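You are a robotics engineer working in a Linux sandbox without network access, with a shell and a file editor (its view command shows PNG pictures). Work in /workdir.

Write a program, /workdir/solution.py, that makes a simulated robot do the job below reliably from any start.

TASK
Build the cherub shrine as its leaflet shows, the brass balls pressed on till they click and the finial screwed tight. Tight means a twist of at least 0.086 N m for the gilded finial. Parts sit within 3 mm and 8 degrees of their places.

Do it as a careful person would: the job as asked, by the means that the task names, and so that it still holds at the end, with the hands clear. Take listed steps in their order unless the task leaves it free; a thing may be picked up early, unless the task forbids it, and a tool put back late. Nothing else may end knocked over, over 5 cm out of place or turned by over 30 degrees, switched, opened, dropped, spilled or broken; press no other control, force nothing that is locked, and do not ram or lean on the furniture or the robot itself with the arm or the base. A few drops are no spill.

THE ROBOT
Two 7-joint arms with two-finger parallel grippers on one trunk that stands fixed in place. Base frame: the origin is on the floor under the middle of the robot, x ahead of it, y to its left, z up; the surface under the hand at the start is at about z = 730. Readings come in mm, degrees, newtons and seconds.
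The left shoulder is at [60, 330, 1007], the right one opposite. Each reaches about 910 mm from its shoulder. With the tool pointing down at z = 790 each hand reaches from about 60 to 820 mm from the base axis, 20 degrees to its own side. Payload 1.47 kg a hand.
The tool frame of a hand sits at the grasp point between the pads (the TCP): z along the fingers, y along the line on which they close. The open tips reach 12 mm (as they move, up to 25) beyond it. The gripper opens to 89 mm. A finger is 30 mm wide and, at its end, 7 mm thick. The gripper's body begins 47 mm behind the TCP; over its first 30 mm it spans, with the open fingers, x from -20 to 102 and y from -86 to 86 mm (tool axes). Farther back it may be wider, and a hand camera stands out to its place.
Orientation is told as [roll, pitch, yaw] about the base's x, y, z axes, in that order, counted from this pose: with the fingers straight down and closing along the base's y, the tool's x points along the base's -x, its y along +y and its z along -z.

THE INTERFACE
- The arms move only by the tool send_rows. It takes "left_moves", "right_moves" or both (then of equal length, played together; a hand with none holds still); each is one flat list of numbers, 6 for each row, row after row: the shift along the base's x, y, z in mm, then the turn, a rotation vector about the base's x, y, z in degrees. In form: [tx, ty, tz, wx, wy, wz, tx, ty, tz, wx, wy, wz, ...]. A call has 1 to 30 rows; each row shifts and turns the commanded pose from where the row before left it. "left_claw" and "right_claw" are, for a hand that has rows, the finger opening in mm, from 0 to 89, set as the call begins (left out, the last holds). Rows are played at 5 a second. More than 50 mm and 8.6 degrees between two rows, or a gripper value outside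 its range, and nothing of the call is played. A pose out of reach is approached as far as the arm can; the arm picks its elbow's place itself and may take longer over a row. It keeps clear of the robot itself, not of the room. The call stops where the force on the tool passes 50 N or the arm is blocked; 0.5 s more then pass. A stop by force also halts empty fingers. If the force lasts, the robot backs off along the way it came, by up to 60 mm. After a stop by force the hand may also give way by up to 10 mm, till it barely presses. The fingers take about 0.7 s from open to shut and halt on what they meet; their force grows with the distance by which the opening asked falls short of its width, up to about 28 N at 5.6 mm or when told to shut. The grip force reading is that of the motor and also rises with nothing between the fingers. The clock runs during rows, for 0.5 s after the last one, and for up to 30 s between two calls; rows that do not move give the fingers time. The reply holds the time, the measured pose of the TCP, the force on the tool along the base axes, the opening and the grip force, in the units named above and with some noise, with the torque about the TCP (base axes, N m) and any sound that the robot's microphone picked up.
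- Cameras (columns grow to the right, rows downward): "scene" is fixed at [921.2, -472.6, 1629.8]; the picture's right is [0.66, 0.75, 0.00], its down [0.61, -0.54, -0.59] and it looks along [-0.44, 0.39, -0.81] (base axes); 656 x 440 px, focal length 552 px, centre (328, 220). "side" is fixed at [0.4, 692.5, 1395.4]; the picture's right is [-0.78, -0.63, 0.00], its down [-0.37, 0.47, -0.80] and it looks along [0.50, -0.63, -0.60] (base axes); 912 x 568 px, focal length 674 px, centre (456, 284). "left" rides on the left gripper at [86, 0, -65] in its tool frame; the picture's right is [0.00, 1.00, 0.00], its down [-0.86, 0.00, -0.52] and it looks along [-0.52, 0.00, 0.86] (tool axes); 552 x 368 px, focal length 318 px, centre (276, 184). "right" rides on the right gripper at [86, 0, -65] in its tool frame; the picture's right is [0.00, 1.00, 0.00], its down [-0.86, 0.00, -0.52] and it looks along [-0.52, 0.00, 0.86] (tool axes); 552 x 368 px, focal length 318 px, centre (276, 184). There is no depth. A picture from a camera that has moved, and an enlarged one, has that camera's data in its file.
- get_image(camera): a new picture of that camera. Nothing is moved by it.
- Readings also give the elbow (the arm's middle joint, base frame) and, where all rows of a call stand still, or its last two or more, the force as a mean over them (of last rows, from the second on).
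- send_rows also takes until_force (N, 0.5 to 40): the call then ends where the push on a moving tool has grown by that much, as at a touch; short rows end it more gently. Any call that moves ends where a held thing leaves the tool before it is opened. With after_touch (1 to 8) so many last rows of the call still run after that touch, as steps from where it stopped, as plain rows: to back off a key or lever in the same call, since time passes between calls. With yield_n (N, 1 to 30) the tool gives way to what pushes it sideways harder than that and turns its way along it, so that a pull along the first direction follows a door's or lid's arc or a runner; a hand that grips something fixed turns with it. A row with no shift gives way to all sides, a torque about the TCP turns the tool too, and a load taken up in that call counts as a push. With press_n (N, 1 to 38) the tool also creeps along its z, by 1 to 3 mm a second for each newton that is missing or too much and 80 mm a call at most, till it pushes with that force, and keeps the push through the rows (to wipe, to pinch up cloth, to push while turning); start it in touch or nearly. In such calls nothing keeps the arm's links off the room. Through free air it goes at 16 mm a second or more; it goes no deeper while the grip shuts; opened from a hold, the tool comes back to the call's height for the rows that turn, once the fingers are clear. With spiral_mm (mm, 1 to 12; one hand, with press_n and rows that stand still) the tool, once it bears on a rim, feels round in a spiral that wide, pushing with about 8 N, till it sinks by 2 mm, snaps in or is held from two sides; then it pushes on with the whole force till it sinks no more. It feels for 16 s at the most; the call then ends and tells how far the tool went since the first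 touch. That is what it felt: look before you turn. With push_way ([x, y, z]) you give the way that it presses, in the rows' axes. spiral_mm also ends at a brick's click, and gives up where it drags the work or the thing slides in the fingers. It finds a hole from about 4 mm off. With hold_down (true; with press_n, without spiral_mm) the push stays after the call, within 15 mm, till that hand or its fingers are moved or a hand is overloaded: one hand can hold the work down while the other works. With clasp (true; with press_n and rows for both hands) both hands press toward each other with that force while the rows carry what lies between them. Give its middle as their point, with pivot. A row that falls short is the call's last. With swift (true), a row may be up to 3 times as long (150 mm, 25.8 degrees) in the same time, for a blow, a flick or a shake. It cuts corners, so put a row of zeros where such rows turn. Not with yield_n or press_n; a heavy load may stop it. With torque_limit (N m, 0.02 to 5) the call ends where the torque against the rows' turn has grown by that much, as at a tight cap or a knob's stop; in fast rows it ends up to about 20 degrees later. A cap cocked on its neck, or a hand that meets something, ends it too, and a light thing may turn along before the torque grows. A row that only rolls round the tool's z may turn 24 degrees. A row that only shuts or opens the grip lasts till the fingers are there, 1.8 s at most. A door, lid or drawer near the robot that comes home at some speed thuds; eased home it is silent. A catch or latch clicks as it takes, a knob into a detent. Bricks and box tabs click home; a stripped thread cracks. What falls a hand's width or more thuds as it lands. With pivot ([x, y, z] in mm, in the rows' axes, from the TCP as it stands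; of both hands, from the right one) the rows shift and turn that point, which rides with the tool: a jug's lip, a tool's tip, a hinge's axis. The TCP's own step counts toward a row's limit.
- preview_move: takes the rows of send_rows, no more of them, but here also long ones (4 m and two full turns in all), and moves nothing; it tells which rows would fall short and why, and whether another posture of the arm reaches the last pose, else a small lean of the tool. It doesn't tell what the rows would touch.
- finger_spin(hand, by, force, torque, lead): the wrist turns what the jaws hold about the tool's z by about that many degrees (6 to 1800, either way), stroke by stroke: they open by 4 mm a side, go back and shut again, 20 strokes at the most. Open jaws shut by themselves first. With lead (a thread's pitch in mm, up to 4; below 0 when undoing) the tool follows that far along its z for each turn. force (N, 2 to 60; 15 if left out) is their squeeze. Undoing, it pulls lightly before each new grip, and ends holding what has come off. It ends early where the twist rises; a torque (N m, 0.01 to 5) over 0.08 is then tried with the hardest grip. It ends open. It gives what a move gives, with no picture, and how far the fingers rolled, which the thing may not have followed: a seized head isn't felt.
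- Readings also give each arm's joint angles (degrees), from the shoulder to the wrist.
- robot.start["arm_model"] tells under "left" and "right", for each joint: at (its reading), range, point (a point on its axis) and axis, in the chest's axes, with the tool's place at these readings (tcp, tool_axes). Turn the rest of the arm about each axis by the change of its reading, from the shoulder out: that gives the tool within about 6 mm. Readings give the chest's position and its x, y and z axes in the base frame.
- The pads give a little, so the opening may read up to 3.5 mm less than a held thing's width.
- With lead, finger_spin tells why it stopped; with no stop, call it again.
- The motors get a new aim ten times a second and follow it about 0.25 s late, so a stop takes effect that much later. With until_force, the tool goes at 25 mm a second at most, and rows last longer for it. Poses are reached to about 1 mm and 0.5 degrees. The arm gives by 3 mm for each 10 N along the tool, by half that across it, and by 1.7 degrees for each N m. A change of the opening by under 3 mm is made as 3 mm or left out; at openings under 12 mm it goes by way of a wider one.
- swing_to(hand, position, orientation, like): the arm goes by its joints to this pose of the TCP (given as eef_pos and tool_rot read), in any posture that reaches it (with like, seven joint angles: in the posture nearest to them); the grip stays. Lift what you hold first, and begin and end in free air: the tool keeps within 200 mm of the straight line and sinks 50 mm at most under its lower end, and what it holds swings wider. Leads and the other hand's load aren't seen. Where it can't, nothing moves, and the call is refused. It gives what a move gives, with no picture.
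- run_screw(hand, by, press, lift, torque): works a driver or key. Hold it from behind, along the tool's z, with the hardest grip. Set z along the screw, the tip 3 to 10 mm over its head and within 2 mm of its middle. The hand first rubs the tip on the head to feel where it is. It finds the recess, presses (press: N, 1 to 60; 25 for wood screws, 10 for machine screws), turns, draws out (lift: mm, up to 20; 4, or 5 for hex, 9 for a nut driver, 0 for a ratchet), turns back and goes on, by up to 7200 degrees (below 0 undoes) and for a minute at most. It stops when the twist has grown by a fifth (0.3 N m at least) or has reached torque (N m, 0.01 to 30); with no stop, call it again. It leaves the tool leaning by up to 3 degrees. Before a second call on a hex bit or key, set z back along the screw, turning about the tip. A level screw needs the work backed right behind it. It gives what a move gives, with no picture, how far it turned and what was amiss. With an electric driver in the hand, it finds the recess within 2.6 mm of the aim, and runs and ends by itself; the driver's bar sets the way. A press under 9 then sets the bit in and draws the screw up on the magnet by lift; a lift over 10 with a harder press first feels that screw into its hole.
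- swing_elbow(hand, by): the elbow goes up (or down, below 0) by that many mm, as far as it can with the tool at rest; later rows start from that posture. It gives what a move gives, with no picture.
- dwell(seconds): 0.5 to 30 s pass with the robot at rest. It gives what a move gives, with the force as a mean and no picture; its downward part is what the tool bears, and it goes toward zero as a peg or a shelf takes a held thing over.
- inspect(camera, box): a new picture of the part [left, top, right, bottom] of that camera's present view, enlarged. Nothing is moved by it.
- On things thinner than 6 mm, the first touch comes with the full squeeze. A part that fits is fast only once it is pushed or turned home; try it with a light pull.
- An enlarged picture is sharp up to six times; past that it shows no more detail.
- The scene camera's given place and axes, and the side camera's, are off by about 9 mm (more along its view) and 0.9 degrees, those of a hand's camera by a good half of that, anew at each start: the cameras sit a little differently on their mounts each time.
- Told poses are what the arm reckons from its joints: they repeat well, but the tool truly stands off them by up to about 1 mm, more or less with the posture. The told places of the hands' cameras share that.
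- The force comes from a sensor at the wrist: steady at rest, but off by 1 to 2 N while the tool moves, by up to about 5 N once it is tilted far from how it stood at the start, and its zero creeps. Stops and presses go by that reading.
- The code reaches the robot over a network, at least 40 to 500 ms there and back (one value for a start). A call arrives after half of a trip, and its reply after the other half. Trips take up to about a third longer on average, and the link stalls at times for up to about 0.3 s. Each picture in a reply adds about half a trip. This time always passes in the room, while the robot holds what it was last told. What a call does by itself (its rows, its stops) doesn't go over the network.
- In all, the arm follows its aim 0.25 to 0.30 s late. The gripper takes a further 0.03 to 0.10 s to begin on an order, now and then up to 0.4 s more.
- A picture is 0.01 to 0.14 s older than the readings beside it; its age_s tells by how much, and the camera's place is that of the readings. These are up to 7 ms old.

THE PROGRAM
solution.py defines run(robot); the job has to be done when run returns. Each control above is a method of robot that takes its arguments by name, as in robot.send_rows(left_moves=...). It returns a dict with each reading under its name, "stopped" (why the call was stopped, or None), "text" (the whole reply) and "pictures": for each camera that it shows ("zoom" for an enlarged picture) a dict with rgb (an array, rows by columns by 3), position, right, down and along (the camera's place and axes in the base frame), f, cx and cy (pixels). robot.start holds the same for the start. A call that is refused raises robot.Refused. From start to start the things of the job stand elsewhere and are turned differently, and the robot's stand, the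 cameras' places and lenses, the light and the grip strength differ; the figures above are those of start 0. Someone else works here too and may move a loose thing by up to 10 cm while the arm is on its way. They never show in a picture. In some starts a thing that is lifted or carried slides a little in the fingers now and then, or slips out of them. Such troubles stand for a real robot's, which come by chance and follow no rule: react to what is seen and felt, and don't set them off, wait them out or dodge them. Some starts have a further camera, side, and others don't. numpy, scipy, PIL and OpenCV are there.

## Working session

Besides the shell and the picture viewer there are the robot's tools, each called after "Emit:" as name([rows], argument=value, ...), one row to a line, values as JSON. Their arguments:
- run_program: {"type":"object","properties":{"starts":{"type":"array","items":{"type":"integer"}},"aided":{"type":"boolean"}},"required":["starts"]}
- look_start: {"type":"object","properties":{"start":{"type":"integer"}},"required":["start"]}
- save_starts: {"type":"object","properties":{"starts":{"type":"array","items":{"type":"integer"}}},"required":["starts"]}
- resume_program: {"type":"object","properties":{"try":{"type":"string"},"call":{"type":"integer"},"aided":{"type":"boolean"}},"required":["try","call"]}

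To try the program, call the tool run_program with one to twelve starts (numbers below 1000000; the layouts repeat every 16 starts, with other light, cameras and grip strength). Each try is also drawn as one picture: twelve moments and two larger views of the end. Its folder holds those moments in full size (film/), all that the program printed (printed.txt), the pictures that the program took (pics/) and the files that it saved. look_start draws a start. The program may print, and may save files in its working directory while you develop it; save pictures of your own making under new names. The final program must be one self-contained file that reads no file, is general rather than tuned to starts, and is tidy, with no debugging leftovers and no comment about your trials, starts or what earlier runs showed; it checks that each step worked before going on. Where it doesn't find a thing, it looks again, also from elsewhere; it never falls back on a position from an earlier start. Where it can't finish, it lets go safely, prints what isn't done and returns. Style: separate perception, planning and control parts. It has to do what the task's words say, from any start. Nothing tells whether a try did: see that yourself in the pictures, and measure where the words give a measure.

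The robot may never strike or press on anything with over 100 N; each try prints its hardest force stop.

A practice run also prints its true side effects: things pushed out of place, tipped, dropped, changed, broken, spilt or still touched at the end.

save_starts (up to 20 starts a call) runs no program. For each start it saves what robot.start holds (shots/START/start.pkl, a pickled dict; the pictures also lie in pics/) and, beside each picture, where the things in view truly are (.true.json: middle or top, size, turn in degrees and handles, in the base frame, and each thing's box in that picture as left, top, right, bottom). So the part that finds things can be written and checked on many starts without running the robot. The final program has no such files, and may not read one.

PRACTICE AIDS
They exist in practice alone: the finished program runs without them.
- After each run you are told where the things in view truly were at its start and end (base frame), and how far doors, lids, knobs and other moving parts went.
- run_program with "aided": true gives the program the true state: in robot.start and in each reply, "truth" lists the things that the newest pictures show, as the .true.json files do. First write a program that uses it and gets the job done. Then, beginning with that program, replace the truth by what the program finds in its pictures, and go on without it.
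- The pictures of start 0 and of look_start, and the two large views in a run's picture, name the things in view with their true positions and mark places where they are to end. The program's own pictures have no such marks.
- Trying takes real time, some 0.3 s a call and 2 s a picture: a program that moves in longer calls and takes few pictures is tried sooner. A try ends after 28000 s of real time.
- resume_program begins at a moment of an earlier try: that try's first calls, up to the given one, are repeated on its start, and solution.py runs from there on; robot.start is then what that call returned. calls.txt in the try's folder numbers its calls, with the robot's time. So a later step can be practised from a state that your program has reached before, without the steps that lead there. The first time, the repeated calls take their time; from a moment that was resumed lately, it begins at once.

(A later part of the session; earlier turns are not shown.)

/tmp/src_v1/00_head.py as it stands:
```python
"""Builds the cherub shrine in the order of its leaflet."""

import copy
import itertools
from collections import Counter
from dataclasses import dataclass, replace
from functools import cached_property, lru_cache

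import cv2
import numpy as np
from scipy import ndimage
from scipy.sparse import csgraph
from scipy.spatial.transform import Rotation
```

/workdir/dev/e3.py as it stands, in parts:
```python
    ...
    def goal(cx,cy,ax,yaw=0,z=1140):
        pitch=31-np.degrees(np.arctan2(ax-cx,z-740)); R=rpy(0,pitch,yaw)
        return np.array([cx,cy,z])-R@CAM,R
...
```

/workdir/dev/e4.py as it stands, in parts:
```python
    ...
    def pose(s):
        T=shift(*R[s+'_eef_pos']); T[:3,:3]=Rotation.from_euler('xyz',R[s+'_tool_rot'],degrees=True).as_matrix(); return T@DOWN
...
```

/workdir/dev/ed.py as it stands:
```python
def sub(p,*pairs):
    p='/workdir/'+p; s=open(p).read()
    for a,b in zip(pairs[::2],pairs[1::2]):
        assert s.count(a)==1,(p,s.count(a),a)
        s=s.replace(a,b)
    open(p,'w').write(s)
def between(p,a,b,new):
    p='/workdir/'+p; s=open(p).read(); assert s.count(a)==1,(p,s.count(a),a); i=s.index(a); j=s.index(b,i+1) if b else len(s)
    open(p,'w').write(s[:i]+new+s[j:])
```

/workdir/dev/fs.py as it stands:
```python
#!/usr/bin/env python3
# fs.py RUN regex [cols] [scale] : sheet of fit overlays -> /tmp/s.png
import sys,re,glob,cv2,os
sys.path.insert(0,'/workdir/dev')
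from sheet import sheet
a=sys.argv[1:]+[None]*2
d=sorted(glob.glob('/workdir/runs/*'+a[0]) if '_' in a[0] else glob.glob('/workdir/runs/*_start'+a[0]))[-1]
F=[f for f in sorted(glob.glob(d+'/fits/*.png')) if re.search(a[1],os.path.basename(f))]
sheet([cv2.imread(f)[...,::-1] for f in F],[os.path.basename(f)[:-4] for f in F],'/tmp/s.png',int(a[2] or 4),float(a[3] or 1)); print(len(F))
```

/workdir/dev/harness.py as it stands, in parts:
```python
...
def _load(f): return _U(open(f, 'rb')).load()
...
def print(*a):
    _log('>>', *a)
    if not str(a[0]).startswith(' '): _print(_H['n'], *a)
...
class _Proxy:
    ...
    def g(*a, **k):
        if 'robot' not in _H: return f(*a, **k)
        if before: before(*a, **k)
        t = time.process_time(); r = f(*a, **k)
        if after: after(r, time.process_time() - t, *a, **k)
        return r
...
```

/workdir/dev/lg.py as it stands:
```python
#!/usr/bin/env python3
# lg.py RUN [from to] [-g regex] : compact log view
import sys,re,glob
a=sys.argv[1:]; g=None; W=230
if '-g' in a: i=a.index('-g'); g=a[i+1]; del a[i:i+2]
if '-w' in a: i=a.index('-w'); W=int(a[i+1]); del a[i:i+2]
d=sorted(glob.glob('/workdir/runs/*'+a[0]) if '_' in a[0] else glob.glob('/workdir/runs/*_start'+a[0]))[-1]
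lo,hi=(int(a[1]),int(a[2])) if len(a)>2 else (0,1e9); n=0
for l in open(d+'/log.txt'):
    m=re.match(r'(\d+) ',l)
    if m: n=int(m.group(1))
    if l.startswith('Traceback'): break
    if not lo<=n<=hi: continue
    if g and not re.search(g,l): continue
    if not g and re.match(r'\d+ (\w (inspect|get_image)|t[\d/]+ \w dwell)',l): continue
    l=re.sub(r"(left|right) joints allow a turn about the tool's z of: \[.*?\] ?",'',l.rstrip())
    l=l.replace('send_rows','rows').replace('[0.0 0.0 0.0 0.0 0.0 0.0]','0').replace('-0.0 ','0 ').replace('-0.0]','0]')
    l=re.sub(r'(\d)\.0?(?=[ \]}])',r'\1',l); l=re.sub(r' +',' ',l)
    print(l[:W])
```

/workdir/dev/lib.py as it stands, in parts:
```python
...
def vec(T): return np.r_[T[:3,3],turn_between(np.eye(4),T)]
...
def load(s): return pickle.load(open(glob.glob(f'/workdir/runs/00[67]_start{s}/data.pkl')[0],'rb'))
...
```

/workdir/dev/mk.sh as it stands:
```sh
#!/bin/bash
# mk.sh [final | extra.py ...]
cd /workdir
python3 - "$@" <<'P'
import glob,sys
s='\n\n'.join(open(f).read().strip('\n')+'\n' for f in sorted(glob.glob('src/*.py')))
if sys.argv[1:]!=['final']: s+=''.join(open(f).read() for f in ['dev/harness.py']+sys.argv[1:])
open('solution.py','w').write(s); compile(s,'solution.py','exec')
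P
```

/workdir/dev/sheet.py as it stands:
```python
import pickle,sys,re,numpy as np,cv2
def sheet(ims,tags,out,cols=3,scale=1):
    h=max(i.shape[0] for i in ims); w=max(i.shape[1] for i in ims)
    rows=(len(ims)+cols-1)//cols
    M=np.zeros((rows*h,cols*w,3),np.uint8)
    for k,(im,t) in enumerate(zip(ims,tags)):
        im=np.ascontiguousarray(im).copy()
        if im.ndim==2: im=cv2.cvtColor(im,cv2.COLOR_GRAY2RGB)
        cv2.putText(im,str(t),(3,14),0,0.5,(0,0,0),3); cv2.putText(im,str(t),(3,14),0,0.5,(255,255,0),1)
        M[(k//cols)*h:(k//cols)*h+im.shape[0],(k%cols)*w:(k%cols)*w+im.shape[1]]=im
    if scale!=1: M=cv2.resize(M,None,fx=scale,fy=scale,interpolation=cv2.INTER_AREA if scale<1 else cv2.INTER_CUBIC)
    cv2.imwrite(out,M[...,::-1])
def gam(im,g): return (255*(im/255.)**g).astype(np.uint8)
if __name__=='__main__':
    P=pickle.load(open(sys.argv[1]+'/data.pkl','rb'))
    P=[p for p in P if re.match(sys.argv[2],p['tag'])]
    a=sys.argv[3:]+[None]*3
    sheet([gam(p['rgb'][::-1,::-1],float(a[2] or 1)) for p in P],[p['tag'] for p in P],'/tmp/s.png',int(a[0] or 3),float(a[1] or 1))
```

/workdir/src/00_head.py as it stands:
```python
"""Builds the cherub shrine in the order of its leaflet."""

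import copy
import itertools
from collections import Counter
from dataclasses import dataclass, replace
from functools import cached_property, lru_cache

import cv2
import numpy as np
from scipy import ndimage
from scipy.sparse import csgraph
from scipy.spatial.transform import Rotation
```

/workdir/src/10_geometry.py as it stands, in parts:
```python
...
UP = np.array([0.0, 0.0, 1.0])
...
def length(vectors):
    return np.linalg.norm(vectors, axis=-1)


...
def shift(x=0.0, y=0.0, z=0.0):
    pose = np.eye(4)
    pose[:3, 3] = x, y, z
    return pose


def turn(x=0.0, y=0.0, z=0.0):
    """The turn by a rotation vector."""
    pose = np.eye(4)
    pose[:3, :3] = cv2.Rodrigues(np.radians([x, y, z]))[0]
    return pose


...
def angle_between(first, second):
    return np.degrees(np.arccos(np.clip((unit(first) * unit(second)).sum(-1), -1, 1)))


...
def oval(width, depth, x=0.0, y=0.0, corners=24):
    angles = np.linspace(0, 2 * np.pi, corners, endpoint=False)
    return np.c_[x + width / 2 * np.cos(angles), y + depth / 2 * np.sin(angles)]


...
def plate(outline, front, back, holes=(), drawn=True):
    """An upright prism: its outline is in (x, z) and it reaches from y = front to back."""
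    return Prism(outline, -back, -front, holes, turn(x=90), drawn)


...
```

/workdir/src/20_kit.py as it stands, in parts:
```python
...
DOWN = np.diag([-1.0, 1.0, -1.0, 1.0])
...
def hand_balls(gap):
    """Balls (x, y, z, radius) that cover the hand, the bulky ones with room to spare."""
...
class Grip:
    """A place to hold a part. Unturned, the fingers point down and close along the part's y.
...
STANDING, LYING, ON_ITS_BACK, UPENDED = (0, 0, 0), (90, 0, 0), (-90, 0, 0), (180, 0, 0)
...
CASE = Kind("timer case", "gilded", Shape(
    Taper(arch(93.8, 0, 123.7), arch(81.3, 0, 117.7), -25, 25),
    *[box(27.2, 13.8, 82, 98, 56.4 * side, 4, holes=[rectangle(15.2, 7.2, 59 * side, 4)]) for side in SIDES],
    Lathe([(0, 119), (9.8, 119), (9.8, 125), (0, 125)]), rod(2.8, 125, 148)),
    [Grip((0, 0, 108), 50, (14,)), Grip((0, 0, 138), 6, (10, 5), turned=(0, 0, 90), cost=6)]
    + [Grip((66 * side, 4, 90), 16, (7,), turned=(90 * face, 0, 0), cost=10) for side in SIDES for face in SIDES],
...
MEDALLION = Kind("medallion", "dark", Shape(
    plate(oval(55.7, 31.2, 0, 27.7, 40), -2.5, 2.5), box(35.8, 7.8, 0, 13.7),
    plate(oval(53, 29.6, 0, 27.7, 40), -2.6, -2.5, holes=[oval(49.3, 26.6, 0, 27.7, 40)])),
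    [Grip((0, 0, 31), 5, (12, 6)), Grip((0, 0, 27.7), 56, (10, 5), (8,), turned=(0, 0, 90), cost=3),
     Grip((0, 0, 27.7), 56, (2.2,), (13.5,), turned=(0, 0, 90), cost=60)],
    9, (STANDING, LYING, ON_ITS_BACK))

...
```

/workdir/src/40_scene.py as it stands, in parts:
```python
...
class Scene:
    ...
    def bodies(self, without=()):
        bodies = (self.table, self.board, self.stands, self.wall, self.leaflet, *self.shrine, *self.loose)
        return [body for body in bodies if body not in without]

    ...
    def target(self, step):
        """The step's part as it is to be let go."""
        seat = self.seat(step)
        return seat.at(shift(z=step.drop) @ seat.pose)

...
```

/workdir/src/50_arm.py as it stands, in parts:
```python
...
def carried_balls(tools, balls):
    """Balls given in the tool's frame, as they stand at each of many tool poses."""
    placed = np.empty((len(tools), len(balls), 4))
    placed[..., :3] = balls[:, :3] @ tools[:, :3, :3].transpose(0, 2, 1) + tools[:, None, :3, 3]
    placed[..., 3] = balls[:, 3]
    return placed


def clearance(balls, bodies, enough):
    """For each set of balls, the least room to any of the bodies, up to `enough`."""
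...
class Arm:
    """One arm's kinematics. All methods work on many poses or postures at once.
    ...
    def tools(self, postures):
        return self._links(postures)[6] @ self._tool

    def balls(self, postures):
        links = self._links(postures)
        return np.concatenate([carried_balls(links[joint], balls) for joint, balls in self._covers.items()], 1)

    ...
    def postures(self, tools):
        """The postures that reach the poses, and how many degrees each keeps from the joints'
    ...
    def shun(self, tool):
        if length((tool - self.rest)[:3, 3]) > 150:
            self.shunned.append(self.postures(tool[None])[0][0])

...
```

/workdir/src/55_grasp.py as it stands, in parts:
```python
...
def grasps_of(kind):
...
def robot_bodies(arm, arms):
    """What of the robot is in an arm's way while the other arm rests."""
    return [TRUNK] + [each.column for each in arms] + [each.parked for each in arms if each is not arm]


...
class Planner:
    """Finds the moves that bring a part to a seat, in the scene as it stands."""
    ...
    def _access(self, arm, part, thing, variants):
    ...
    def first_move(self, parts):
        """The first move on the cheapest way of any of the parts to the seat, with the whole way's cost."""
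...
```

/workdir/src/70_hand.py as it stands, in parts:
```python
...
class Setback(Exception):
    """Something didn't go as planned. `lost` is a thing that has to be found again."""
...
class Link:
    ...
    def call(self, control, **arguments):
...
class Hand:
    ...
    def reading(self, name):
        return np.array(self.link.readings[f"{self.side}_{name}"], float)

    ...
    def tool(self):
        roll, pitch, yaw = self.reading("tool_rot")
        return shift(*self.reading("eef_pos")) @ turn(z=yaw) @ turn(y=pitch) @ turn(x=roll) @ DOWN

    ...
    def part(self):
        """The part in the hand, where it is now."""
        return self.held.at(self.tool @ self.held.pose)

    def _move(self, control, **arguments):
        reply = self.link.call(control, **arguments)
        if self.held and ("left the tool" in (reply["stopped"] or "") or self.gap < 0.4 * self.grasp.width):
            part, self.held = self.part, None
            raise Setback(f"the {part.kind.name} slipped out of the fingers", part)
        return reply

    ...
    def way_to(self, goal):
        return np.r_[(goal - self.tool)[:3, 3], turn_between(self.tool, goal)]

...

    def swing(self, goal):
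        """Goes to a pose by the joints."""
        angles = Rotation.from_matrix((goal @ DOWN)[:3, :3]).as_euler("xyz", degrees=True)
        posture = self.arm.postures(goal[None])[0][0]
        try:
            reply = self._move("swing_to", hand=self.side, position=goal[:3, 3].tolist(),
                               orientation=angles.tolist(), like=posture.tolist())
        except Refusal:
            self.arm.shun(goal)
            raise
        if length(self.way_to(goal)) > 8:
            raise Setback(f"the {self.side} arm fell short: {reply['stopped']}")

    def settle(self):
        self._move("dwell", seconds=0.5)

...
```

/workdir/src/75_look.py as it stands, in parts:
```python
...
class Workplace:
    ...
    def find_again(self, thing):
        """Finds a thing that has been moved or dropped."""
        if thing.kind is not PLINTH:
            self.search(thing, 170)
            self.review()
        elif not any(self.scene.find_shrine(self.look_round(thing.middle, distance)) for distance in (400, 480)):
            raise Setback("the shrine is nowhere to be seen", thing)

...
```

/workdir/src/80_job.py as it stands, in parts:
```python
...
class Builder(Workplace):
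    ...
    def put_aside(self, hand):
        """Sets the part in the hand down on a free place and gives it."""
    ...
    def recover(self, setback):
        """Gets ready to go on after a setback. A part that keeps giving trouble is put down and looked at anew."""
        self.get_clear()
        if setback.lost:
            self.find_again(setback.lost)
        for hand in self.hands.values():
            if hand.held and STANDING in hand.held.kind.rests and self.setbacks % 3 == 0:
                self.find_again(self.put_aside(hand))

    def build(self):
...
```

```bash
cd /workdir/dev; cat > sw.py <<'E'
from lib import *
import re
st=load(17)['start']; arms={x[0]:Arm(x,st) for x in('left','right')}
R=[]
def T(p,o): return shift(*p)@turn(z=o[2])@turn(y=o[1])@turn(x=o[0])@DOWN
num=lambda s:[float(x) for x in re.findall(r'-?\d+\.?\d*',s)]
for f in sorted(glob.glob('/workdir/runs/*/log.txt')):
    if f.split('/')[3]<'018': continue
    cur={};side='l'
    for l in open(f):
        m=re.match(r'(\d+) t\S+ ([lr]) (\w+) .*-> (\[.*?\]) (\[.*?\]).* g([\d.]+)',l)
        if m:
            side=m[2]; t=T(num(m[4]),num(m[5]))
            if m[3]=='swing_to' and side in cur: R.append((f.split('/')[3],int(m[1]),side,cur[side],t,1))
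            cur[side]=t
        elif 'swing_to' in l and 'REFUSED' in l:
            n=num(l); R.append((f.split('/')[3],int(n[0]),side,cur[side],T(n[1:4],n[4:7]),0))
Q=[]
for r in R:
    a=arms[r[2]]; q,s=a.postures(np.array(r[3:5])); Q.append(q)
Q=np.array(Q); ok=np.array([r[5] for r in R],bool)
print(len(R),(~ok).sum(),arms['r'].limits)
for r,q in zip(R,Q):
    if not r[5] or q[0,5]*q[1,5]<0: print(r[0],r[1],r[2],'ok ' if r[5] else 'REF',q[0].round(),q[1].round(),r[3][:3,3].round(),r[4][:3,3].round())
E
python3 sw.py | sed 's/  */ /g; s/\.//g'
```

```text
1799 17 [[-175 -116 -175 -3 -175 -95 -175]
 [ 175 118 175 181 175 178 175]]
018_start3 254 r REF [ 88 6 0 127 -69 70 -51] [ 86 28 0 125 -78 63 -30] [270 111 952] [270 111 792]
018_start3 484 l ok [-12 28 0 82 23 48 14] [ 4 6 0 144 6 -31 -4] [ 755 419 1010] [632 314 980]
018_start3 487 l ok [ 4 6 0 144 6 -31 -4] [ 1 42 0 59 -1 48 1] [632 314 980] [ 837 318 1033]
018_start3 538 l REF [ -8 38 0 84 89 15 -46] [ 19 51 0 72 92 -43 -25] [822 452 954] [789 315 947]
018_start3 614 r ok [ 10 44 0 63 -6 43 -85] [ -9 40 0 111 -33 -47 -5] [ 830 -202 981] [ 760 -312 937]
018_start3 617 r ok [ -9 40 0 111 -33 -47 -6] [-5 37 0 69 4 43 -7] [ 760 -312 936] [ 819 -388 1014]
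018_start3 650 r ok [ 10 46 0 59 -0 37 -24] [ -9 41 0 99 -65 -39 -2] [ 858 -190 1004] [ 756 -247 933]
018_start3 653 r ok [ -9 41 0 99 -65 -38 -2] [ 21 -23 0 139 -18 36 33] [ 757 -247 932] [ 500 -189 1042]
018_start3 852 l ok [-23 42 0 58 25 61 5] [ 1 10 0 135 37 -27 -7] [ 768 553 1010] [650 428 983]
018_start3 855 l REF [ 1 10 0 135 37 -27 -7] [-23 -43 0 126 0 97 -23] [650 428 983] [ 285 425 1130]
018_start3 856 l REF [ 1 10 0 135 37 -27 -7] [ 34 -43 0 151 -23 48 46] [650 428 983] [ 390 171 1042]
018_start3 857 l REF [ 1 10 0 135 37 -27 -7] [ 7 -37 0 145 30 56 -67] [650 428 983] [ 410 206 1042]
018_start3 858 l REF [ 1 10 0 135 37 -27 -7] [ 20 -47 0 155 8 42 -14] [650 428 983] [ 395 191 1042]
018_start3 859 l REF [ 1 10 0 135 37 -27 -7] [ 44 -28 0 137 -33 66 87] [650 428 983] [ 395 151 1042]
018_start3 860 l REF [ 1 10 0 135 37 -27 -7] [ 0 -21 0 130 33 73 -100] [650 428 983] [ 430 211 1042]
018_start3 861 l REF [ 1 10 0 135 37 -27 -7] [ 2 -4 0 112 27 89 -123] [650 428 983] [ 450 206 1042]
018_start3 862 l REF [ 1 10 0 135 37 -27 -7] [ 23 -37 0 152 2 39 54] [650 428 983] [ 413 175 1009]
018_start3 863 l REF [ 1 10 0 135 37 -27 -7] [-23 -43 0 126 0 97 -23] [650 428 983] [ 285 425 1130]
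018_start4 148 r REF [ 60 47 0 79 -18 49 71] [ 58 38 0 101 -86 44 -53] [435 237 804] [504 160 818]
018_start4 613 r ok [ 48 12 0 132 -86 32 50] [ 13 -3 0 163 -70 -19 -19] [461 12 852] [ 368 -110 831]
018_start4 618 r ok [ -10 13 0 125 -112 -68 -7] [ 47 6 0 109 -14 36 26] [ 442 -152 997] [ 495 100 1042]
018_start4 736 r ok [ 48 12 0 131 -86 32 50] [ 14 -3 0 163 -70 -18 -19] [461 13 852] [ 368 -109 831]
018_start4 741 r ok [ -9 13 0 126 -111 -67 -7] [ 47 6 0 109 -15 36 26] [ 442 -150 997] [ 496 100 1043]
018_start4 971 r ok [ 48 12 0 131 -86 33 50] [ 14 -3 0 163 -68 -19 -21] [462 12 852] [ 368 -110 831]
018_start4 976 r ok [ -9 13 0 125 -112 -68 -6] [ 47 6 0 110 -15 35 26] [ 443 -151 998] [ 496 100 1042]
018_start4 1094 r ok [ 48 12 0 131 -85 33 50] [ 14 -3 0 163 -67 -19 -21] [461 13 852] [ 367 -109 831]
018_start4 1099 r ok [ -9 12 0 125 -112 -67 -6] [ 47 6 0 109 -15 36 26] [ 442 -151 997] [ 495 101 1043]
018_start4 1217 r ok [ 48 12 0 132 -86 32 50] [ 13 -3 0 163 -68 -19 -21] [462 11 852] [ 368 -111 831]
018_start4 1222 r ok [ -9 13 0 126 -111 -67 -7] [ 47 6 0 110 -15 36 27] [ 442 -151 997] [ 495 100 1042]
018_start4 1340 r ok [ 48 12 0 131 -86 32 51] [ 14 -3 0 163 -69 -18 -19] [461 13 851] [ 368 -109 831]
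018_start4 1345 r ok [ -9 12 0 126 -112 -67 -6] [ 47 6 0 109 -15 36 26] [ 442 -150 997] [ 496 100 1043]
018_start4 1575 r ok [ 48 12 0 132 -86 32 50] [ 13 -3 0 162 -72 -19 -17] [460 13 852] [ 368 -109 832]
018_start4 1580 r ok [ -9 12 0 125 -112 -67 -6] [ 47 6 0 109 -15 36 26] [ 441 -149 998] [ 496 100 1042]
018_start4 1698 r ok [ 48 12 0 132 -86 32 51] [ 14 -3 0 163 -69 -18 -20] [461 12 851] [ 367 -110 829]
018_start4 1703 r ok [ -9 13 0 126 -111 -67 -7] [ 47 6 0 110 -15 35 27] [ 442 -151 996] [ 496 100 1042]
018_start4 1821 r ok [ 48 12 0 131 -86 33 50] [ 14 -3 0 163 -69 -18 -20] [461 13 852] [ 368 -110 830]
018_start4 1825 r ok [ -5 42 0 115 -99 -60 -26] [-13 -33 0 150 -46 21 -28] [ 505 -121 837] [ 493 -440 1065]
018_start5 790 r ok [ 49 9 0 98 -29 46 -4] [ 4 -13 0 140 -83 -28 73] [ 520 107 1088] [ 510 -117 1064]
018_start5 793 r ok [ 4 -13 0 140 -83 -28 73] [ 18 10 0 130 -42 14 57] [ 510 -117 1064] [ 587 -146 884]
018_start5 1029 l ok [ 26 10 0 106 4 33 -7] [ 5 3 0 146 -50 -36 35] [ 633 48 1034] [549 131 981]
018_start5 1032 l ok [ 5 3 0 146 -50 -36 35] [ 38 7 0 115 -31 28 -6] [550 131 981] [ 559 -25 1005]
018_start5 1570 r ok [ 41 7 0 135 2 15 -117] [ 2 39 0 122 -91 -57 -30] [458 12 869] [484 -68 837]
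018_start5 1573 r ok [ 2 39 0 122 -91 -57 -30] [ 32 10 0 105 -2 33 3] [483 -68 837] [ 605 4 1034]
018_start5 1624 r ok [ 48 22 0 94 -33 38 1] [ 29 7 0 142 -13 -30 16] [ 556 140 1006] [546 -16 981]
018_start5 1627 r ok [ 29 7 0 142 -13 -30 16] [ 52 -0 0 117 8 33 -13] [546 -16 981] [ 411 136 1042]
018_start5 1735 r ok [ 54 13 0 100 -13 47 -34] [ 21 -4 0 154 -50 -38 17] [ 446 153 1014] [432 -14 980]
018_start5 1738 r ok [ 21 -4 0 154 -50 -38 17] [ 12 -23 0 139 16 35 -28] [432 -14 981] [ 506 -210 1042]
023_start38 583 r ok [ 28 -13 0 145 -32 39 82] [ -2 -0 0 165 -2 -23 1] [ 448 -179 910] [ 483 -338 838]
023_start38 591 r REF [ -1 8 0 157 -1 -23 1] [ 25 -16 0 166 -18 8 39] [ 526 -338 827] [ 392 -162 845]
023_start38 592 r REF [ -1 8 0 157 -1 -23 1] [ 27 -26 0 163 -9 20 33] [ 526 -338 827] [ 392 -162 895]
023_start38 594 r REF [ -3 -13 0 171 -5 -15 3] [ 43 3 0 144 -82 25 118] [ 456 -336 867] [418 -47 833]
023_start38 595 r ok [ -3 -13 0 171 -5 -15 3] [ 45 -12 0 137 47 36 -79] [ 456 -336 867] [360 55 987]
023_start39 190 r ok [ 58 40 0 93 -45 7 2] [ 41 48 0 98 -54 -33 49] [428 310 870] [476 252 852]
023_start39 193 r ok [ 41 48 0 98 -54 -33 49] [ 64 -8 0 143 -40 54 120] [476 252 853] [312 -43 884]
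023_start39 278 r ok [ 50 -28 0 156 -70 15 42] [ 27 -7 0 150 -125 -34 70] [332 5 982] [242 -51 877]
023_start39 285 r ok [ 20 19 0 140 -118 -60 -9] [ 66 -17 0 152 -4 37 -52] [220 -35 880] [213 4 879]
023_start39 294 r ok [ 58 40 0 94 -46 7 3] [ 41 48 0 99 -54 -33 49] [427 309 870] [476 250 852]
023_start39 297 r ok [ 41 48 0 99 -54 -33 49] [ 63 -10 0 144 -28 67 139] [476 250 852] [ 280 -105 884]
023_start39 566 r ok [ 54 -31 0 169 50 24 -79] [ 9 28 0 132 -126 -63 -13] [240 -46 877] [273 -87 849]
023_start39 570 r ok [ 21 18 0 140 -117 -59 -9] [ 67 -17 0 152 -4 38 -52] [216 -30 880] [210 7 879]
023_start39 579 r ok [ 57 40 0 94 -46 6 3] [ 41 47 0 99 -54 -33 49] [427 309 870] [476 250 853]
023_start39 582 r ok [ 41 47 0 99 -55 -33 49] [ 63 -11 0 144 -28 67 139] [476 250 853] [ 280 -107 884]
023_start39 649 r ok [ 20 -29 0 165 -71 19 71] [ 27 -7 0 150 -125 -34 71] [ 416 -209 912] [242 -54 877]
023_start39 656 r ok [ 17 -21 0 176 -80 -11 -53] [ 64 -15 0 148 1 48 -117] [ 288 -132 826] [213 -14 880]
023_start39 1272 r REF [ 53 -34 0 154 -36 10 40] [ 63 34 0 129 24 -37 -8] [ 319 40 1072] [411 172 822]
023_start39 1273 r REF [ 53 -34 0 154 -36 10 40] [ 50 34 0 131 -13 -37 4] [ 319 40 1072] [416 168 822]
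```

```bash
cd /workdir/dev; sed -n '1,/^Q=np.array/p' sw.py > /tmp/x.py; cat >> /tmp/x.py <<'E'
M=[]
for r,q in zip(R,Q):
    a=arms[r[2]]; P=np.linspace(q[0],q[1],21); Ts=a.tools(P); p=Ts[:,:3,3]
    up=Ts[:,2,:3]  # vertical in tool frame
    dev=(angle_between(up,up[0])+angle_between(up,up[-1])-angle_between(up[0],up[-1])).max()
    M.append((p[[0,-1],2].min()-p[:,2].min(), length(p-np.linspace(p[0],p[-1],21)).max(),dev,angle_between(up[0],up[-1]),P[:,3].max(),P[:,5].min()))
M=np.array(M); print('ok pct',np.percentile(M[ok],[50,99,100],axis=0))
for r,m in zip(R,M):
    if not r[5]: print(r[0],r[1],m.round())
E
python3 - < /tmp/x.py; cd ..; python3 dev/lg.py 018_start3 536 539 -w 200 | grep -v FIT;  python3 dev/lg.py 018_start3 851 855 -w 200 | grep -v FIT;  python3 dev/lg.py 018_start4 146 148 -w 200 | grep -v FIT
cat > dev/x2.py <<'E'

def _resume(robot):
    b, hand, step, near = _load('/workdir/runs/023_start38/ck/0590_seat.pkl')
    def sw(T, like=True, tag=''):
        angles = Rotation.from_matrix((T @ DOWN)[:3, :3]).as_euler("xyz", degrees=True); q = hand.arm.postures(T[None])[0][0]
        try:
            hand.link.call('swing_to', hand='right', position=T[:3, 3].tolist(), orientation=angles.tolist(), **(dict(like=q.tolist()) if like else {}))
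            _print(tag, 'ok', q.round(), hand.reading('joint angles').round()); return True
        except Refusal as e: _print(tag, 'REF', q.round(), str(e)[20:])
    S = hand.tool; q0 = hand.arm.postures(S[None])[0][0]
    G = shift(392.2, -161.6, 844.6) @ turn(z=-178.5) @ turn(y=21.8) @ turn(x=-6.6) @ DOWN; q1 = hand.arm.postures(G[None])[0][0]
    for f in (1, .9, .75, .6, .4, .2):
        if sw(hand.arm.tools((q0 + f * (q1 - q0))[None])[0], tag=f):
            sw(G, tag='rest'); sw(S, tag='back'); break
    sw(G, False, 'nolike')
E
dev/mk.sh dev/x2.py
```

```text
ok pct [[  0.    14.51   0.19  15.04 113.71  47.23]
 [ 16.09 162.43  19.82  68.82 163.4  110.47]
 [ 23.99 205.68 116.63 122.3  175.79 130.93]]
018_start3 254 [  0.   8.   1.   0. 127.  63.]
018_start3 538 [  9.  27.   2.  11.  84. -43.]
018_start3 855 [  0.  98.   0.  59. 135. -27.]
018_start3 856 [  0. 125.   8.  30. 151. -27.]
018_start3 857 [  0.  49.   1.  30. 145. -27.]
018_start3 858 [  0.  76.   0.  30. 155. -27.]
018_start3 859 [  0. 164.  24.  30. 137. -27.]
018_start3 860 [  5.  63.   3.  30. 135. -27.]
018_start3 861 [ 20.  90.  11.  30. 135. -27.]
018_start3 862 [  0.  78.   4.  42. 152. -27.]
018_start3 863 [  0.  98.   0.  59. 135. -27.]
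018_start4 148 [  1.  22.  30.  70. 101.  44.]
023_start38 591 [  0.  26.   1.  16. 166. -23.]
023_start38 592 [  0.  28.   1.  16. 163. -23.]
023_start38 594 [ 10.  42.  28.   0. 171. -15.]
023_start39 1272 [  0.  67.  18.   0. 154. -37.]
023_start39 1273 [  0.  44.   6.   0. 154. -37.]
 TRUE gilded timer case [855 463 950] 114 62 24
538 swing_to {'position': [789.4, 315.2, 947.2], 'orientation': [55.4, 41.9, -85.2]} REFUSED it found no way there; nothing moved
>> Step 10: swing_to was refused: it found no way there; nothing moved.
CK 538 recover
CK 538 do timer case
539 t792/1233 l swing_to -> [429.9 211.2 1042.2] [0.1 31.1 89.9] F[0.1 0.2 -0.8] g87.0
 TRUE gilded timer case [798 560 988] 123 84 39
852 t1206/2111 l swing_to -> [649.8 428 982.9] [25.7 54.9 -131.8] F[1 -1 -0.2] g87.0
 TRUE gilded timer case [682 445 984] 116 43 40
CK 854 stock
STOCK 1.4s {'cup': -1, 'candle': -1, 'wing': -1, 'timer case': -1}
855 swing_to {'position': [285.0, 425.0, 1130], 'orientation': [0.0, 0.0, 180]} REFUSED it found no way there; nothing moved
>> Step 10: swing_to was refused: it found no way there; nothing moved.
CK 855 recover
CK 855 do timer case
146 t250/317 r rows {moves: 2x0 claw: 0} -> [435.6 237 759] [0.3 15.3 179.9] F[-0.1 -0.3 0.2] g20.4
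147 t252/320 r rows {moves: 7x[0 0 44 0 0 0]} -> [434.9 237.3 803.6] [0.3 15.2 179.9] F[-0.1 -0.3 0.1] g20.4
148 swing_to {'position': [504.5, 159.8, 817.7], 'orientation': [0.0, -54.7, 0]} REFUSED it found no way there; nothing moved
>> Step 4: swing_to was refused: it found no way there; nothing moved.
CK 148 recover
CK 148 do leg
```

Emit:
resume_program(try="023_start38", call=590)

```text
start 38: the program ran to its end; ended at 1107 s after 6 calls; force stops 0; side effects: shrine label is still touched; picture: runs/025_start38/film.png
truly, at the start (base frame, mm): black plinth middle [525.0, -48.0, 777.0], turned -91.0 degrees; turned leg middle [333.0, 286.0, 757.0], turned 115.0 degrees; turned leg middle [558.0, 356.0, 740.0], turned 177.0 degrees; turned leg middle [347.0, 239.0, 757.0], turned 64.0 degrees; turned leg middle [374.0, -33.0, 757.0], turned 125.0 degrees; black deck middle [483.0, 178.0, 757.0], turned -91.0 degrees; gilded timer case middle [592.0, 182.0, 816.0], turned -107.0 degrees; cherub panel middle [613.0, -349.0, 807.0], turned -91.0 degrees; resin wing middle [608.0, -221.0, 775.0], turned -91.0 degrees; candle cup middle [411.0, -294.0, 753.0], turned -134.0 degrees; little candle middle [626.0, -98.0, 766.0], turned 28.0 degrees; resin wing middle [538.0, -220.0, 775.0], turned -91.0 degrees; candle cup middle [410.0, -219.0, 753.0], turned -13.0 degrees; little candle middle [574.0, -167.0, 766.0], turned 63.0 degrees; halo cog middle [476.0, 315.0, 748.0], turned -142.0 degrees; oval medallion middle [536.0, -338.0, 764.0], turned -91.0 degrees
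truly, at the end (base frame, mm): black plinth middle [525.0, -48.0, 777.0], turned -91.0 degrees; turned leg middle [514.0, -118.0, 777.0], turned -50.0 degrees; turned leg middle [574.0, -120.0, 777.0], turned 33.0 degrees; turned leg middle [516.0, 22.0, 777.0], turned 5.0 degrees; black deck middle [545.0, -49.0, 807.0], turned -90.0 degrees; gilded timer case middle [553.0, -49.0, 870.0], turned -90.0 degrees; cherub panel middle [515.0, -49.0, 861.0], turned -90.0 degrees; resin wing middle [556.0, 37.0, 913.0], turned 90.0 degrees; candle cup middle [478.0, 18.0, 773.0], turned -134.0 degrees; little candle middle [477.0, 18.0, 797.0], turned -106.0 degrees; resin wing middle [558.0, -135.0, 913.0], turned -90.0 degrees; candle cup middle [476.0, -114.0, 773.0], turned -149.0 degrees; little candle middle [477.0, -114.0, 797.0], turned -26.0 degrees; halo cog middle [553.0, -48.0, 927.0], turned 115.0 degrees; oval medallion middle [396.0, -159.0, 824.0], turned -86.0 degrees; brass ball middle [514.0, -118.0, 815.0], turned -124.0 degrees
1 REF [ 25. -16.   0. 166. -18.   8.  39.] : it found no way there; nothing moved
0.9 REF [ 22. -13.   0. 165. -16.   5.  36.] : it found no way there; nothing moved
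0.75 ok [ 18. -10.   0. 163. -14.   0.  30.] [ 16.  -9.   3. 164. -13.  -0.  29.]
rest ok [ 25. -16.   0. 166. -18.   8.  39.] [ 25. -16.  -0. 166. -17.   8.  38.]
back REF [ -1.   8.   0. 157.  -1. -23.   1.] : it found no way there; nothing moved
nolike ok [ 25. -16.   0. 166. -18.   8.  39.] [ 25. -16.  -0. 166. -17.   8.  38.]
calls 6 robot s 1106.9 real 7 cpu 0
```

```bash
cd /workdir/dev; cat > /tmp/x.py <<'E'
from ed import *
between('src/70_hand.py','    def swing(self, goal):','    def settle(self):','''    def _swing(self, tool, posture):
        angles = Rotation.from_matrix((tool @ DOWN)[:3, :3]).as_euler("xyz", degrees=True)
        reply = self._move("swing_to", hand=self.side, position=tool[:3, 3].tolist(),
                           orientation=angles.tolist(), like=posture.tolist())
        if length(self.way_to(tool)) > 8:
            raise Setback(f"the {self.side} arm fell short: {reply['stopped']}")

    def swing(self, goal):
        """Goes to a pose by the joints; if that is refused, with a stop halfway or where the wrist is straight."""
        start, end = self.reading("joint angles"), self.arm.postures(goal[None])[0][0]
        with suppress(Refusal):
            return self._swing(goal, end)
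        stop = start + (end - start) * (start[5] / (start[5] - end[5]) if start[5] * end[5] < 0 else 0.5)
        try:
            self._swing(self.arm.tools(stop[None])[0], stop)
            return self._swing(goal, end)
        except Refusal:
            self.arm.shun(goal)
            raise

''')
sub('src/00_head.py','from collections import Counter\n','from collections import Counter\nfrom contextlib import suppress\n')
E
python3 - < /tmp/x.py; cd ..; python3 dev/fs.py 023_start38 "0586_227|0598_229|0616_233|0625_237|0629_241|0641_243" 3
```

```text
6
```

View /tmp/s.png

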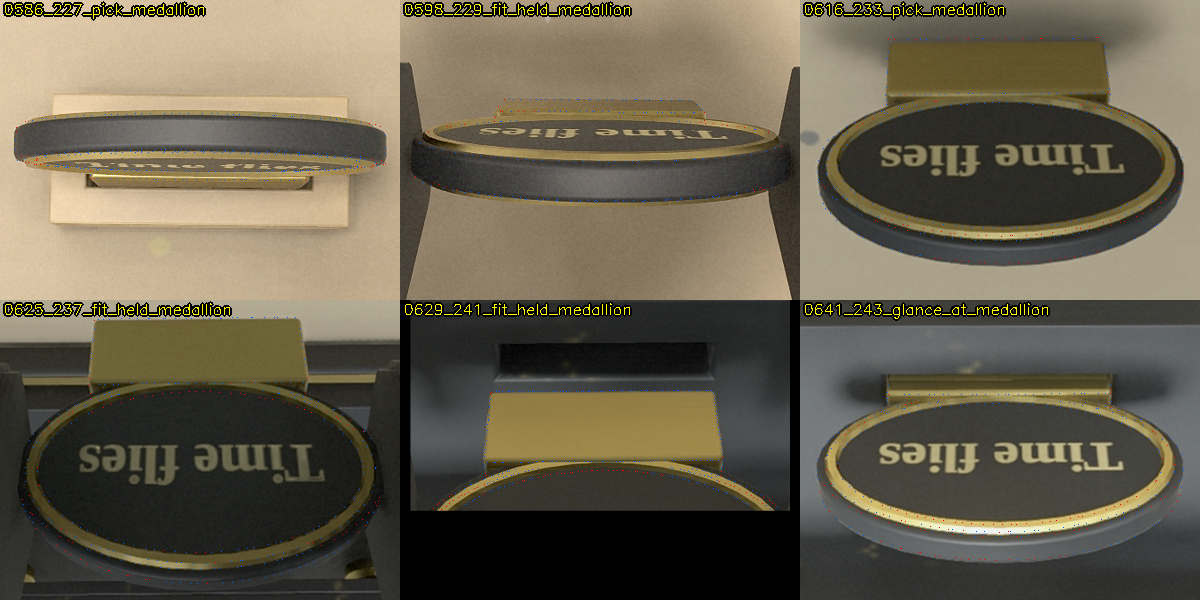

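```bash
cd /workdir/dev; cat > /tmp/x.py <<'E'
from ed import *
sub('src/20_kit.py','''    plate(oval(53, 29.6, 0, 27.7, 40), -2.6, -2.5, holes=[oval(49.3, 26.6, 0, 27.7, 40)])),''',
'''    plate(oval(53, 29.6, 0, 27.7, 40), -2.7, 2.7, holes=[oval(49.3, 26.6, 0, 27.7, 40)])),''','9, (STANDING, LYING, ON_ITS_BACK))','9, (STANDING, ON_ITS_BACK))')
sub('src/80_job.py','''                self.find_again(self.put_aside(hand))
''','''                part = self.put_aside(hand)
                if part.kind is not MEDALLION:  # Its faces look alike.
                    self.find_again(part)
''')
E
python3 - < /tmp/x.py; cat > /tmp/x.py <<'E'
from lib import *
b,step=ld('/workdir/runs/023_start35/ck/0322_do.pkl'); sc=b.scene; arms=list(b.hands)
print([desc(t) for t in sc.loose]); print('leaflet',vec(sc.leaflet.pose),'board',vec(sc.board.pose))
c=[t for t in sc.loose if t.kind is CASE][0]; print(c.pose)
P=Planner(sc,arms,sc.target(step)); G=grasps_of(CASE)
for a in arms:
    cs,T=P._access(a,c,c,equivalents)
    print(a.side,[(g.width,round(x),int(angle_between(t[:3,2],-UP))) for g,x,t in zip(G,cs,T) if np.isfinite(x)])
a=arms[0]; print(a.shoulder)
B=sc.bodies([c])+robot_bodies(a,arms)
for g in G:
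    T=c.pose@g.tool; lean=angle_between(T[:3,2],-UP)
    if lean<65:
        q,s=a.postures(T[None]); bl=carried_balls(T[None],hand_balls(g.opening))
        rooms=[clearance(np.concatenate([bl,a.balls(q)],1),[x],8)[0] for x in B]
        if s[0]>-5 and min(rooms)>-3: print(g.width,T[:3,3].round(),T[:3,2],'lean %.0f spare %.0f'%(lean,s[0]),'room %.1f'%min(rooms),np.argmin(rooms))
E
python3 - < /tmp/x.py
```

```text
['cherub panel [667, -249, 807] up1.0 s0.64', 'medallion [590, -240, 763] up1.0 s0.68', 'wing [589, -120, 774] up1.0 s0.60', 'wing [660, -121, 774] up1.0 s0.73', 'timer case [814, 351, 755] up-0.0 s0.58', 'candle [646, -356, 736] up-0.0 s0.65', 'cup [466, -348, 742] up1.0 s0.61', 'finial [414, 98, 755] up0.0 s0.40', 'candle [416, -199, 769] up1.0 s0.48', 'cup [481, -220, 754] up1.0 s0.56', 'cog [375, 280, 748] up1.0 s0.35']
leaflet [755.5   51.3  730.51  -0.    -0.   -89.51] board [539.75  50.41 741.73  -0.     0.     0.11]
[[  0.2    0.01   0.98 741.44]
 [  0.98   0.01  -0.2  366.03]
 [ -0.01   1.    -0.   755.07]
 [  0.     0.     0.     1.  ]]
left []
right []
[  59.87  330.02 1007.1 ]
6 [892. 336. 766.] [-0.78  0.15 -0.61] lean 53 spare 0 room 8.0 0
6 [893. 335. 764.] [-0.85  0.17 -0.5 ] lean 60 spare 0 room 8.0 0
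16 [818. 288. 776.] [-0.06 -0.26 -0.96] lean 15 spare 0 room 2.0 4
16 [818. 288. 776.] [-0.06 -0.26 -0.96] lean 15 spare 0 room -0.4 4
16 [842. 408. 776.] [ 0.05  0.25 -0.97] lean 15 spare 0 room 8.0 0
16 [842. 411. 776.] [ 0.02  0.12 -0.99] lean 7 spare 0 room 8.0 0
16 [843. 413. 776.] [-0.01 -0.01 -1.  ] lean 0 spare 0 room 8.0 0
16 [843. 415. 776.] [-0.03 -0.13 -0.99] lean 8 spare 0 room 8.0 0
16 [844. 418. 776.] [-0.06 -0.26 -0.96] lean 15 spare 0 room 8.0 0
16 [844. 420. 775.] [-0.08 -0.38 -0.92] lean 23 spare 0 room 8.0 0
16 [845. 422. 774.] [-0.1  -0.5  -0.86] lean 30 spare 0 room 8.0 0
16 [845. 424. 772.] [-0.13 -0.6  -0.79] lean 38 spare 0 room 8.0 0
16 [845. 425. 771.] [-0.14 -0.7  -0.7 ] lean 45 spare 0 room 8.0 0
16 [846. 427. 769.] [-0.16 -0.78 -0.6 ] lean 53 spare 0 room 8.0 0
16 [846. 428. 767.] [-0.17 -0.85 -0.49] lean 60 spare 0 room 8.0 0
16 [845. 425. 771.] [-0.14 -0.7  -0.7 ] lean 45 spare 0 room 7.0 0
16 [845. 424. 772.] [-0.13 -0.6  -0.79] lean 38 spare 0 room 8.0 0
16 [845. 422. 774.] [-0.1  -0.5  -0.86] lean 30 spare 0 room 8.0 0
16 [844. 420. 775.] [-0.08 -0.38 -0.92] lean 23 spare 0 room 8.0 0
16 [844. 418. 776.] [-0.06 -0.26 -0.96] lean 15 spare 0 room 8.0 0
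16 [843. 415. 776.] [-0.03 -0.13 -0.99] lean 8 spare 0 room 8.0 0
16 [843. 413. 776.] [-0.01 -0.01 -1.  ] lean 0 spare 0 room 8.0 0
16 [842. 411. 776.] [ 0.02  0.12 -0.99] lean 7 spare 0 room 8.0 0
16 [842. 408. 776.] [ 0.05  0.25 -0.97] lean 15 spare 0 room 8.0 0
16 [845. 425. 771.] [-0.14 -0.7  -0.7 ] lean 45 spare 0 room 7.0 0
16 [845. 424. 772.] [-0.13 -0.6  -0.79] lean 38 spare 0 room 8.0 0
16 [845. 422. 774.] [-0.1  -0.5  -0.86] lean 30 spare 0 room 8.0 0
16 [845. 422. 774.] [-0.1  -0.5  -0.86] lean 30 spare 0 room 8.0 0
16 [845. 424. 772.] [-0.13 -0.6  -0.79] lean 38 spare 0 room 8.0 0
16 [845. 425. 771.] [-0.14 -0.7  -0.7 ] lean 45 spare 0 room 8.0 0
16 [846. 427. 769.] [-0.16 -0.78 -0.6 ] lean 53 spare 0 room 8.0 0
16 [846. 428. 767.] [-0.17 -0.85 -0.49] lean 60 spare 0 room 8.0 0
```

```bash
cd /workdir/dev; cat > /tmp/x.py <<'E'
from lib import *
b,step=ld('/workdir/runs/023_start35/ck/0322_do.pkl'); sc=b.scene; arms=list(b.hands); a=arms[0]
c=[t for t in sc.loose if t.kind is CASE][0]
print(abs(a._upper),abs(a._lower),a._last, len(a.shunned), Arm('left',load(19)['start']).shoulder)
for g in grasps_of(CASE):
    T=c.pose@g.tool; lean=angle_between(T[:3,2],-UP)
    if lean<10:
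        print(T[:3,3],[a.postures((shift(x=-d)@T)[None])[1].round(1)[0] for d in (0,2,4,8,16,25)])
E
python3 - < /tmp/x.py; cd ..; python3 dev/lg.py 021_start10 5 13 -w 200 | grep -v FIT; python3 dev/lg.py 021_start10 105 112 -w 200 ; python3 dev/lg.py 021_start10 126 131 -w 200 | grep -v FIT
```

```text
297.6404919291735 351.1458457068722 (75.99616757007672-246.83843725928466j) 0 [  59.67  329.92 1007.1 ]
[816.21 281.31 776.98] [np.float64(0.0), np.float64(0.0), np.float64(0.0), np.float64(0.0), np.float64(0.0), np.float64(0.0)]
[816.68 283.61 777.12] [np.float64(0.0), np.float64(0.0), np.float64(0.0), np.float64(0.0), np.float64(0.0), np.float64(0.0)]
[817.14 285.91 776.95] [np.float64(0.0), np.float64(0.0), np.float64(0.0), np.float64(0.0), np.float64(0.0), np.float64(0.0)]
[817.14 285.91 776.95] [np.float64(0.0), np.float64(0.0), np.float64(0.0), np.float64(0.0), np.float64(0.0), np.float64(0.0)]
[816.68 283.61 777.12] [np.float64(0.0), np.float64(0.0), np.float64(0.0), np.float64(0.0), np.float64(0.0), np.float64(0.0)]
[816.21 281.31 776.98] [np.float64(0.0), np.float64(0.0), np.float64(0.0), np.float64(0.0), np.float64(0.0), np.float64(0.0)]
[842.41 410.68 776.03] [np.float64(0.0), np.float64(0.0), np.float64(0.0), np.float64(0.0), np.float64(0.0), np.float64(0.0)]
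[842.88 412.98 776.17] [np.float64(0.0), np.float64(0.0), np.float64(0.0), np.float64(0.0), np.float64(0.0), np.float64(0.0)]
[843.34 415.28 776.  ] [np.float64(0.0), np.float64(0.0), np.float64(0.0), np.float64(0.0), np.float64(0.0), np.float64(0.0)]
[843.34 415.28 776.  ] [np.float64(0.0), np.float64(0.0), np.float64(0.0), np.float64(0.0), np.float64(0.0), np.float64(0.0)]
[842.88 412.98 776.17] [np.float64(0.0), np.float64(0.0), np.float64(0.0), np.float64(0.0), np.float64(0.0), np.float64(0.0)]
[842.41 410.68 776.03] [np.float64(0.0), np.float64(0.0), np.float64(0.0), np.float64(0.0), np.float64(0.0), np.float64(0.0)]
6 t498/632 l rows {moves: 2x[8.2 -8.3 -12 -0.8 0 0.3]} -> [565.2 598.2 790.7] [-0.7 59.8 88.8] F[-1.2 -4.3 0.2] g16.7
7 t501/635 l rows {until_force: 6 moves: 12x[15 -29.1 -24.8 0.1 -0.1 -0.1]} -> [580.6 569.3 765.7] [-0.8 59.8 88.8] F[-1 -4.3 0.2] g16.7
8 t503/636 l rows {moves: 2x0 claw: 0} -> [580.7 569.2 765.8] [-0.8 59.8 88.8] F[-1.2 -4 0.3] g5.7
9 t505/639 l rows {moves: 7x[0 0 44 0 0 0]} -> [580.7 569.6 810.3] [-0.7 59.6 88.9] F[-1.4 -4.4 -1] g5.7
CK 9 seat timer case
10 t508/643 l swing_to -> [531.5 332.1 958.7] [43.8 3.3 134.3] F[-0.7 -3.1 -0.8] g5.7
11 t510/646 l swing_to -> [510.9 138.1 1029.4] [0 -30 -179] F[-0.7 -0.3 -0.8] g5.7
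105 t620/869 l rows {moves: 2x[0 0 4 0 0 0]} -> [520.1 3.6 964.5] [0.5 -29.4 179.3] F[-0.4 -0.2 -1.3] g5.7
>> Step 10: the timer case doesn't go into its seat.
CK 105 recover
106 t621/871 l rows {moves: 5x[0 0 30 0 0 0]} -> [519.7 3.9 994.8] [0.5 -29.5 179.3] F[-0.1 -0.6 -1.2] g5.7
107 t626/878 l swing_to -> [411.9 256.8 940.4] [0.1 -30.2 -90.1] F[-0.7 -2.3 -0.9] g5.7
 FIT 0109_033_fit_held_case sup 0.64 ext 679 moved [ 0.28 -0.24 0.17 0.47 -0.37 1.04]
 FIT 0109_034_fit_held_case sup 0.63 ext 679 moved [ 0.27 -0.23 0.17 0.51 -0.36 1.06]
 FIT 0109_035_fit_held_case sup 0.65 ext 682 moved [ 0.3 -0.24 0.02 0.43 -0.59 1.01]
 FIT 0109_036_fit_held_case sup 0.65 ext 684 moved [ 0 -0.03 -0.01 -0.11 -0.02 -0.05]
110 t629/882 l rows {moves: 3x[0.3 -0.8 -38.5 1 0 -0.4]} -> [413.5 254.9 901.5] [-0.1 -29 -90.2] F[-0.4 -2.6 -0.7] g5.7
111 t631/888 l rows {until_force: 2.5 moves: 10x[0 0 -9 0 0 0]} -> [413.6 254.9 897.3] [0 -29 -90.2] F[-0.4 -2.6 0.3] g5.7 T[0.37 -0.08 0.08] stopped in row 8 (left hand): TOUCH
112 t632/891 l rows {moves: 2x0 claw: 17} -> [413.6 254.8 897.3] [0 -29 -90.2] F[-0.6 -2.5 0.1] g16.7
127 t657/917 l rows {moves: 2x[0.1 -0.5 -20.5 0.2 -0.1 -0.1]} -> [412.9 245.6 907.8] [-0.2 0.1 -179.4] F[-0.3 -0.4 0.2] g61.2
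128 t661/920 l rows {until_force: 6 moves: 14x[0.4 0.4 -49.4 -0.2 0.1 -0.1]} -> [413.7 246 858.8] [-0.2 0 -179.4] F[0.2 -0.2 0.3] g61.2
129 t663/927 l rows {moves: 2x0 claw: 0} -> [413.8 246 859] [-0.2 0 -179.5] F[-0.1 -0.2 0.3] g49.8
130 t665/932 l rows {moves: 7x[0 0 44 0 0 0]} -> [413 246.1 903.4] [-0.2 0 -179.5] F[0 -0.1 -0.8] g49.8
CK 130 seat timer case
131 t667/935 l swing_to -> [520.6 156.3 985.1] [0.3 0 135.6] F[0.2 0.2 -0.5] g49.8
```

```bash
cd /workdir/dev; cat > /tmp/x.py <<'E'
from ed import *
sub('src/20_kit.py','''Grip((0, 0, 138), 6, (10, 5), turned=(0, 0, 90), cost=6)]''','''Grip((0, 0, 138), 6, (10, 5), turned=(0, 0, 90), cost=6),
     Grip((0, 0, 142), 6, (6,), (10.5,), turned=(0, 0, 90), cost=25)]''')
from lib import *
b,step=ld('/workdir/runs/023_start35/ck/0322_do.pkl'); sc=b.scene; arms=list(b.hands); a=arms[0]
c=[t for t in sc.loose if t.kind is CASE][0]
P=Planner(sc,arms,sc.target(step)); G=grasps_of(CASE)
cs,T=P._access(a,c,c,equivalents)
for g,x in zip(G,cs):
    T=c.pose@g.tool; lean=angle_between(T[:3,2],-UP)
    if g.width==6 and lean<45 and T[0,2]>0: print(T[:3,3],T[:3,0],lean.round(),a.postures(T[None])[1],x)
m=P.first_move([c]); print(m.cost,m.goal and desc(m.goal))
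E
python3 - < /tmp/x.py
```

```text
[888.54 336.37 774.26] [ 0.97 -0.2   0.13] 7.0 [0.] inf
[885.94 336.91 775.15] [ 0.95 -0.19  0.25] 15.0 [0.] inf
[883.24 337.46 775.67] [ 0.91 -0.18  0.38] 22.0 [0.] inf
[880.5  338.01 775.84] [ 0.85 -0.17  0.5 ] 30.0 [23.23] 3.557057486599348
[883.24 337.46 775.67] [-0.91  0.18 -0.38] 22.0 [0.] inf
[885.94 336.91 775.15] [-0.95  0.19 -0.25] 15.0 [0.] inf
[888.54 336.37 774.26] [-0.97  0.2  -0.13] 7.0 [0.] inf
102.93980289210646 timer case [523, 297, 767] up0.0 s0.58
```

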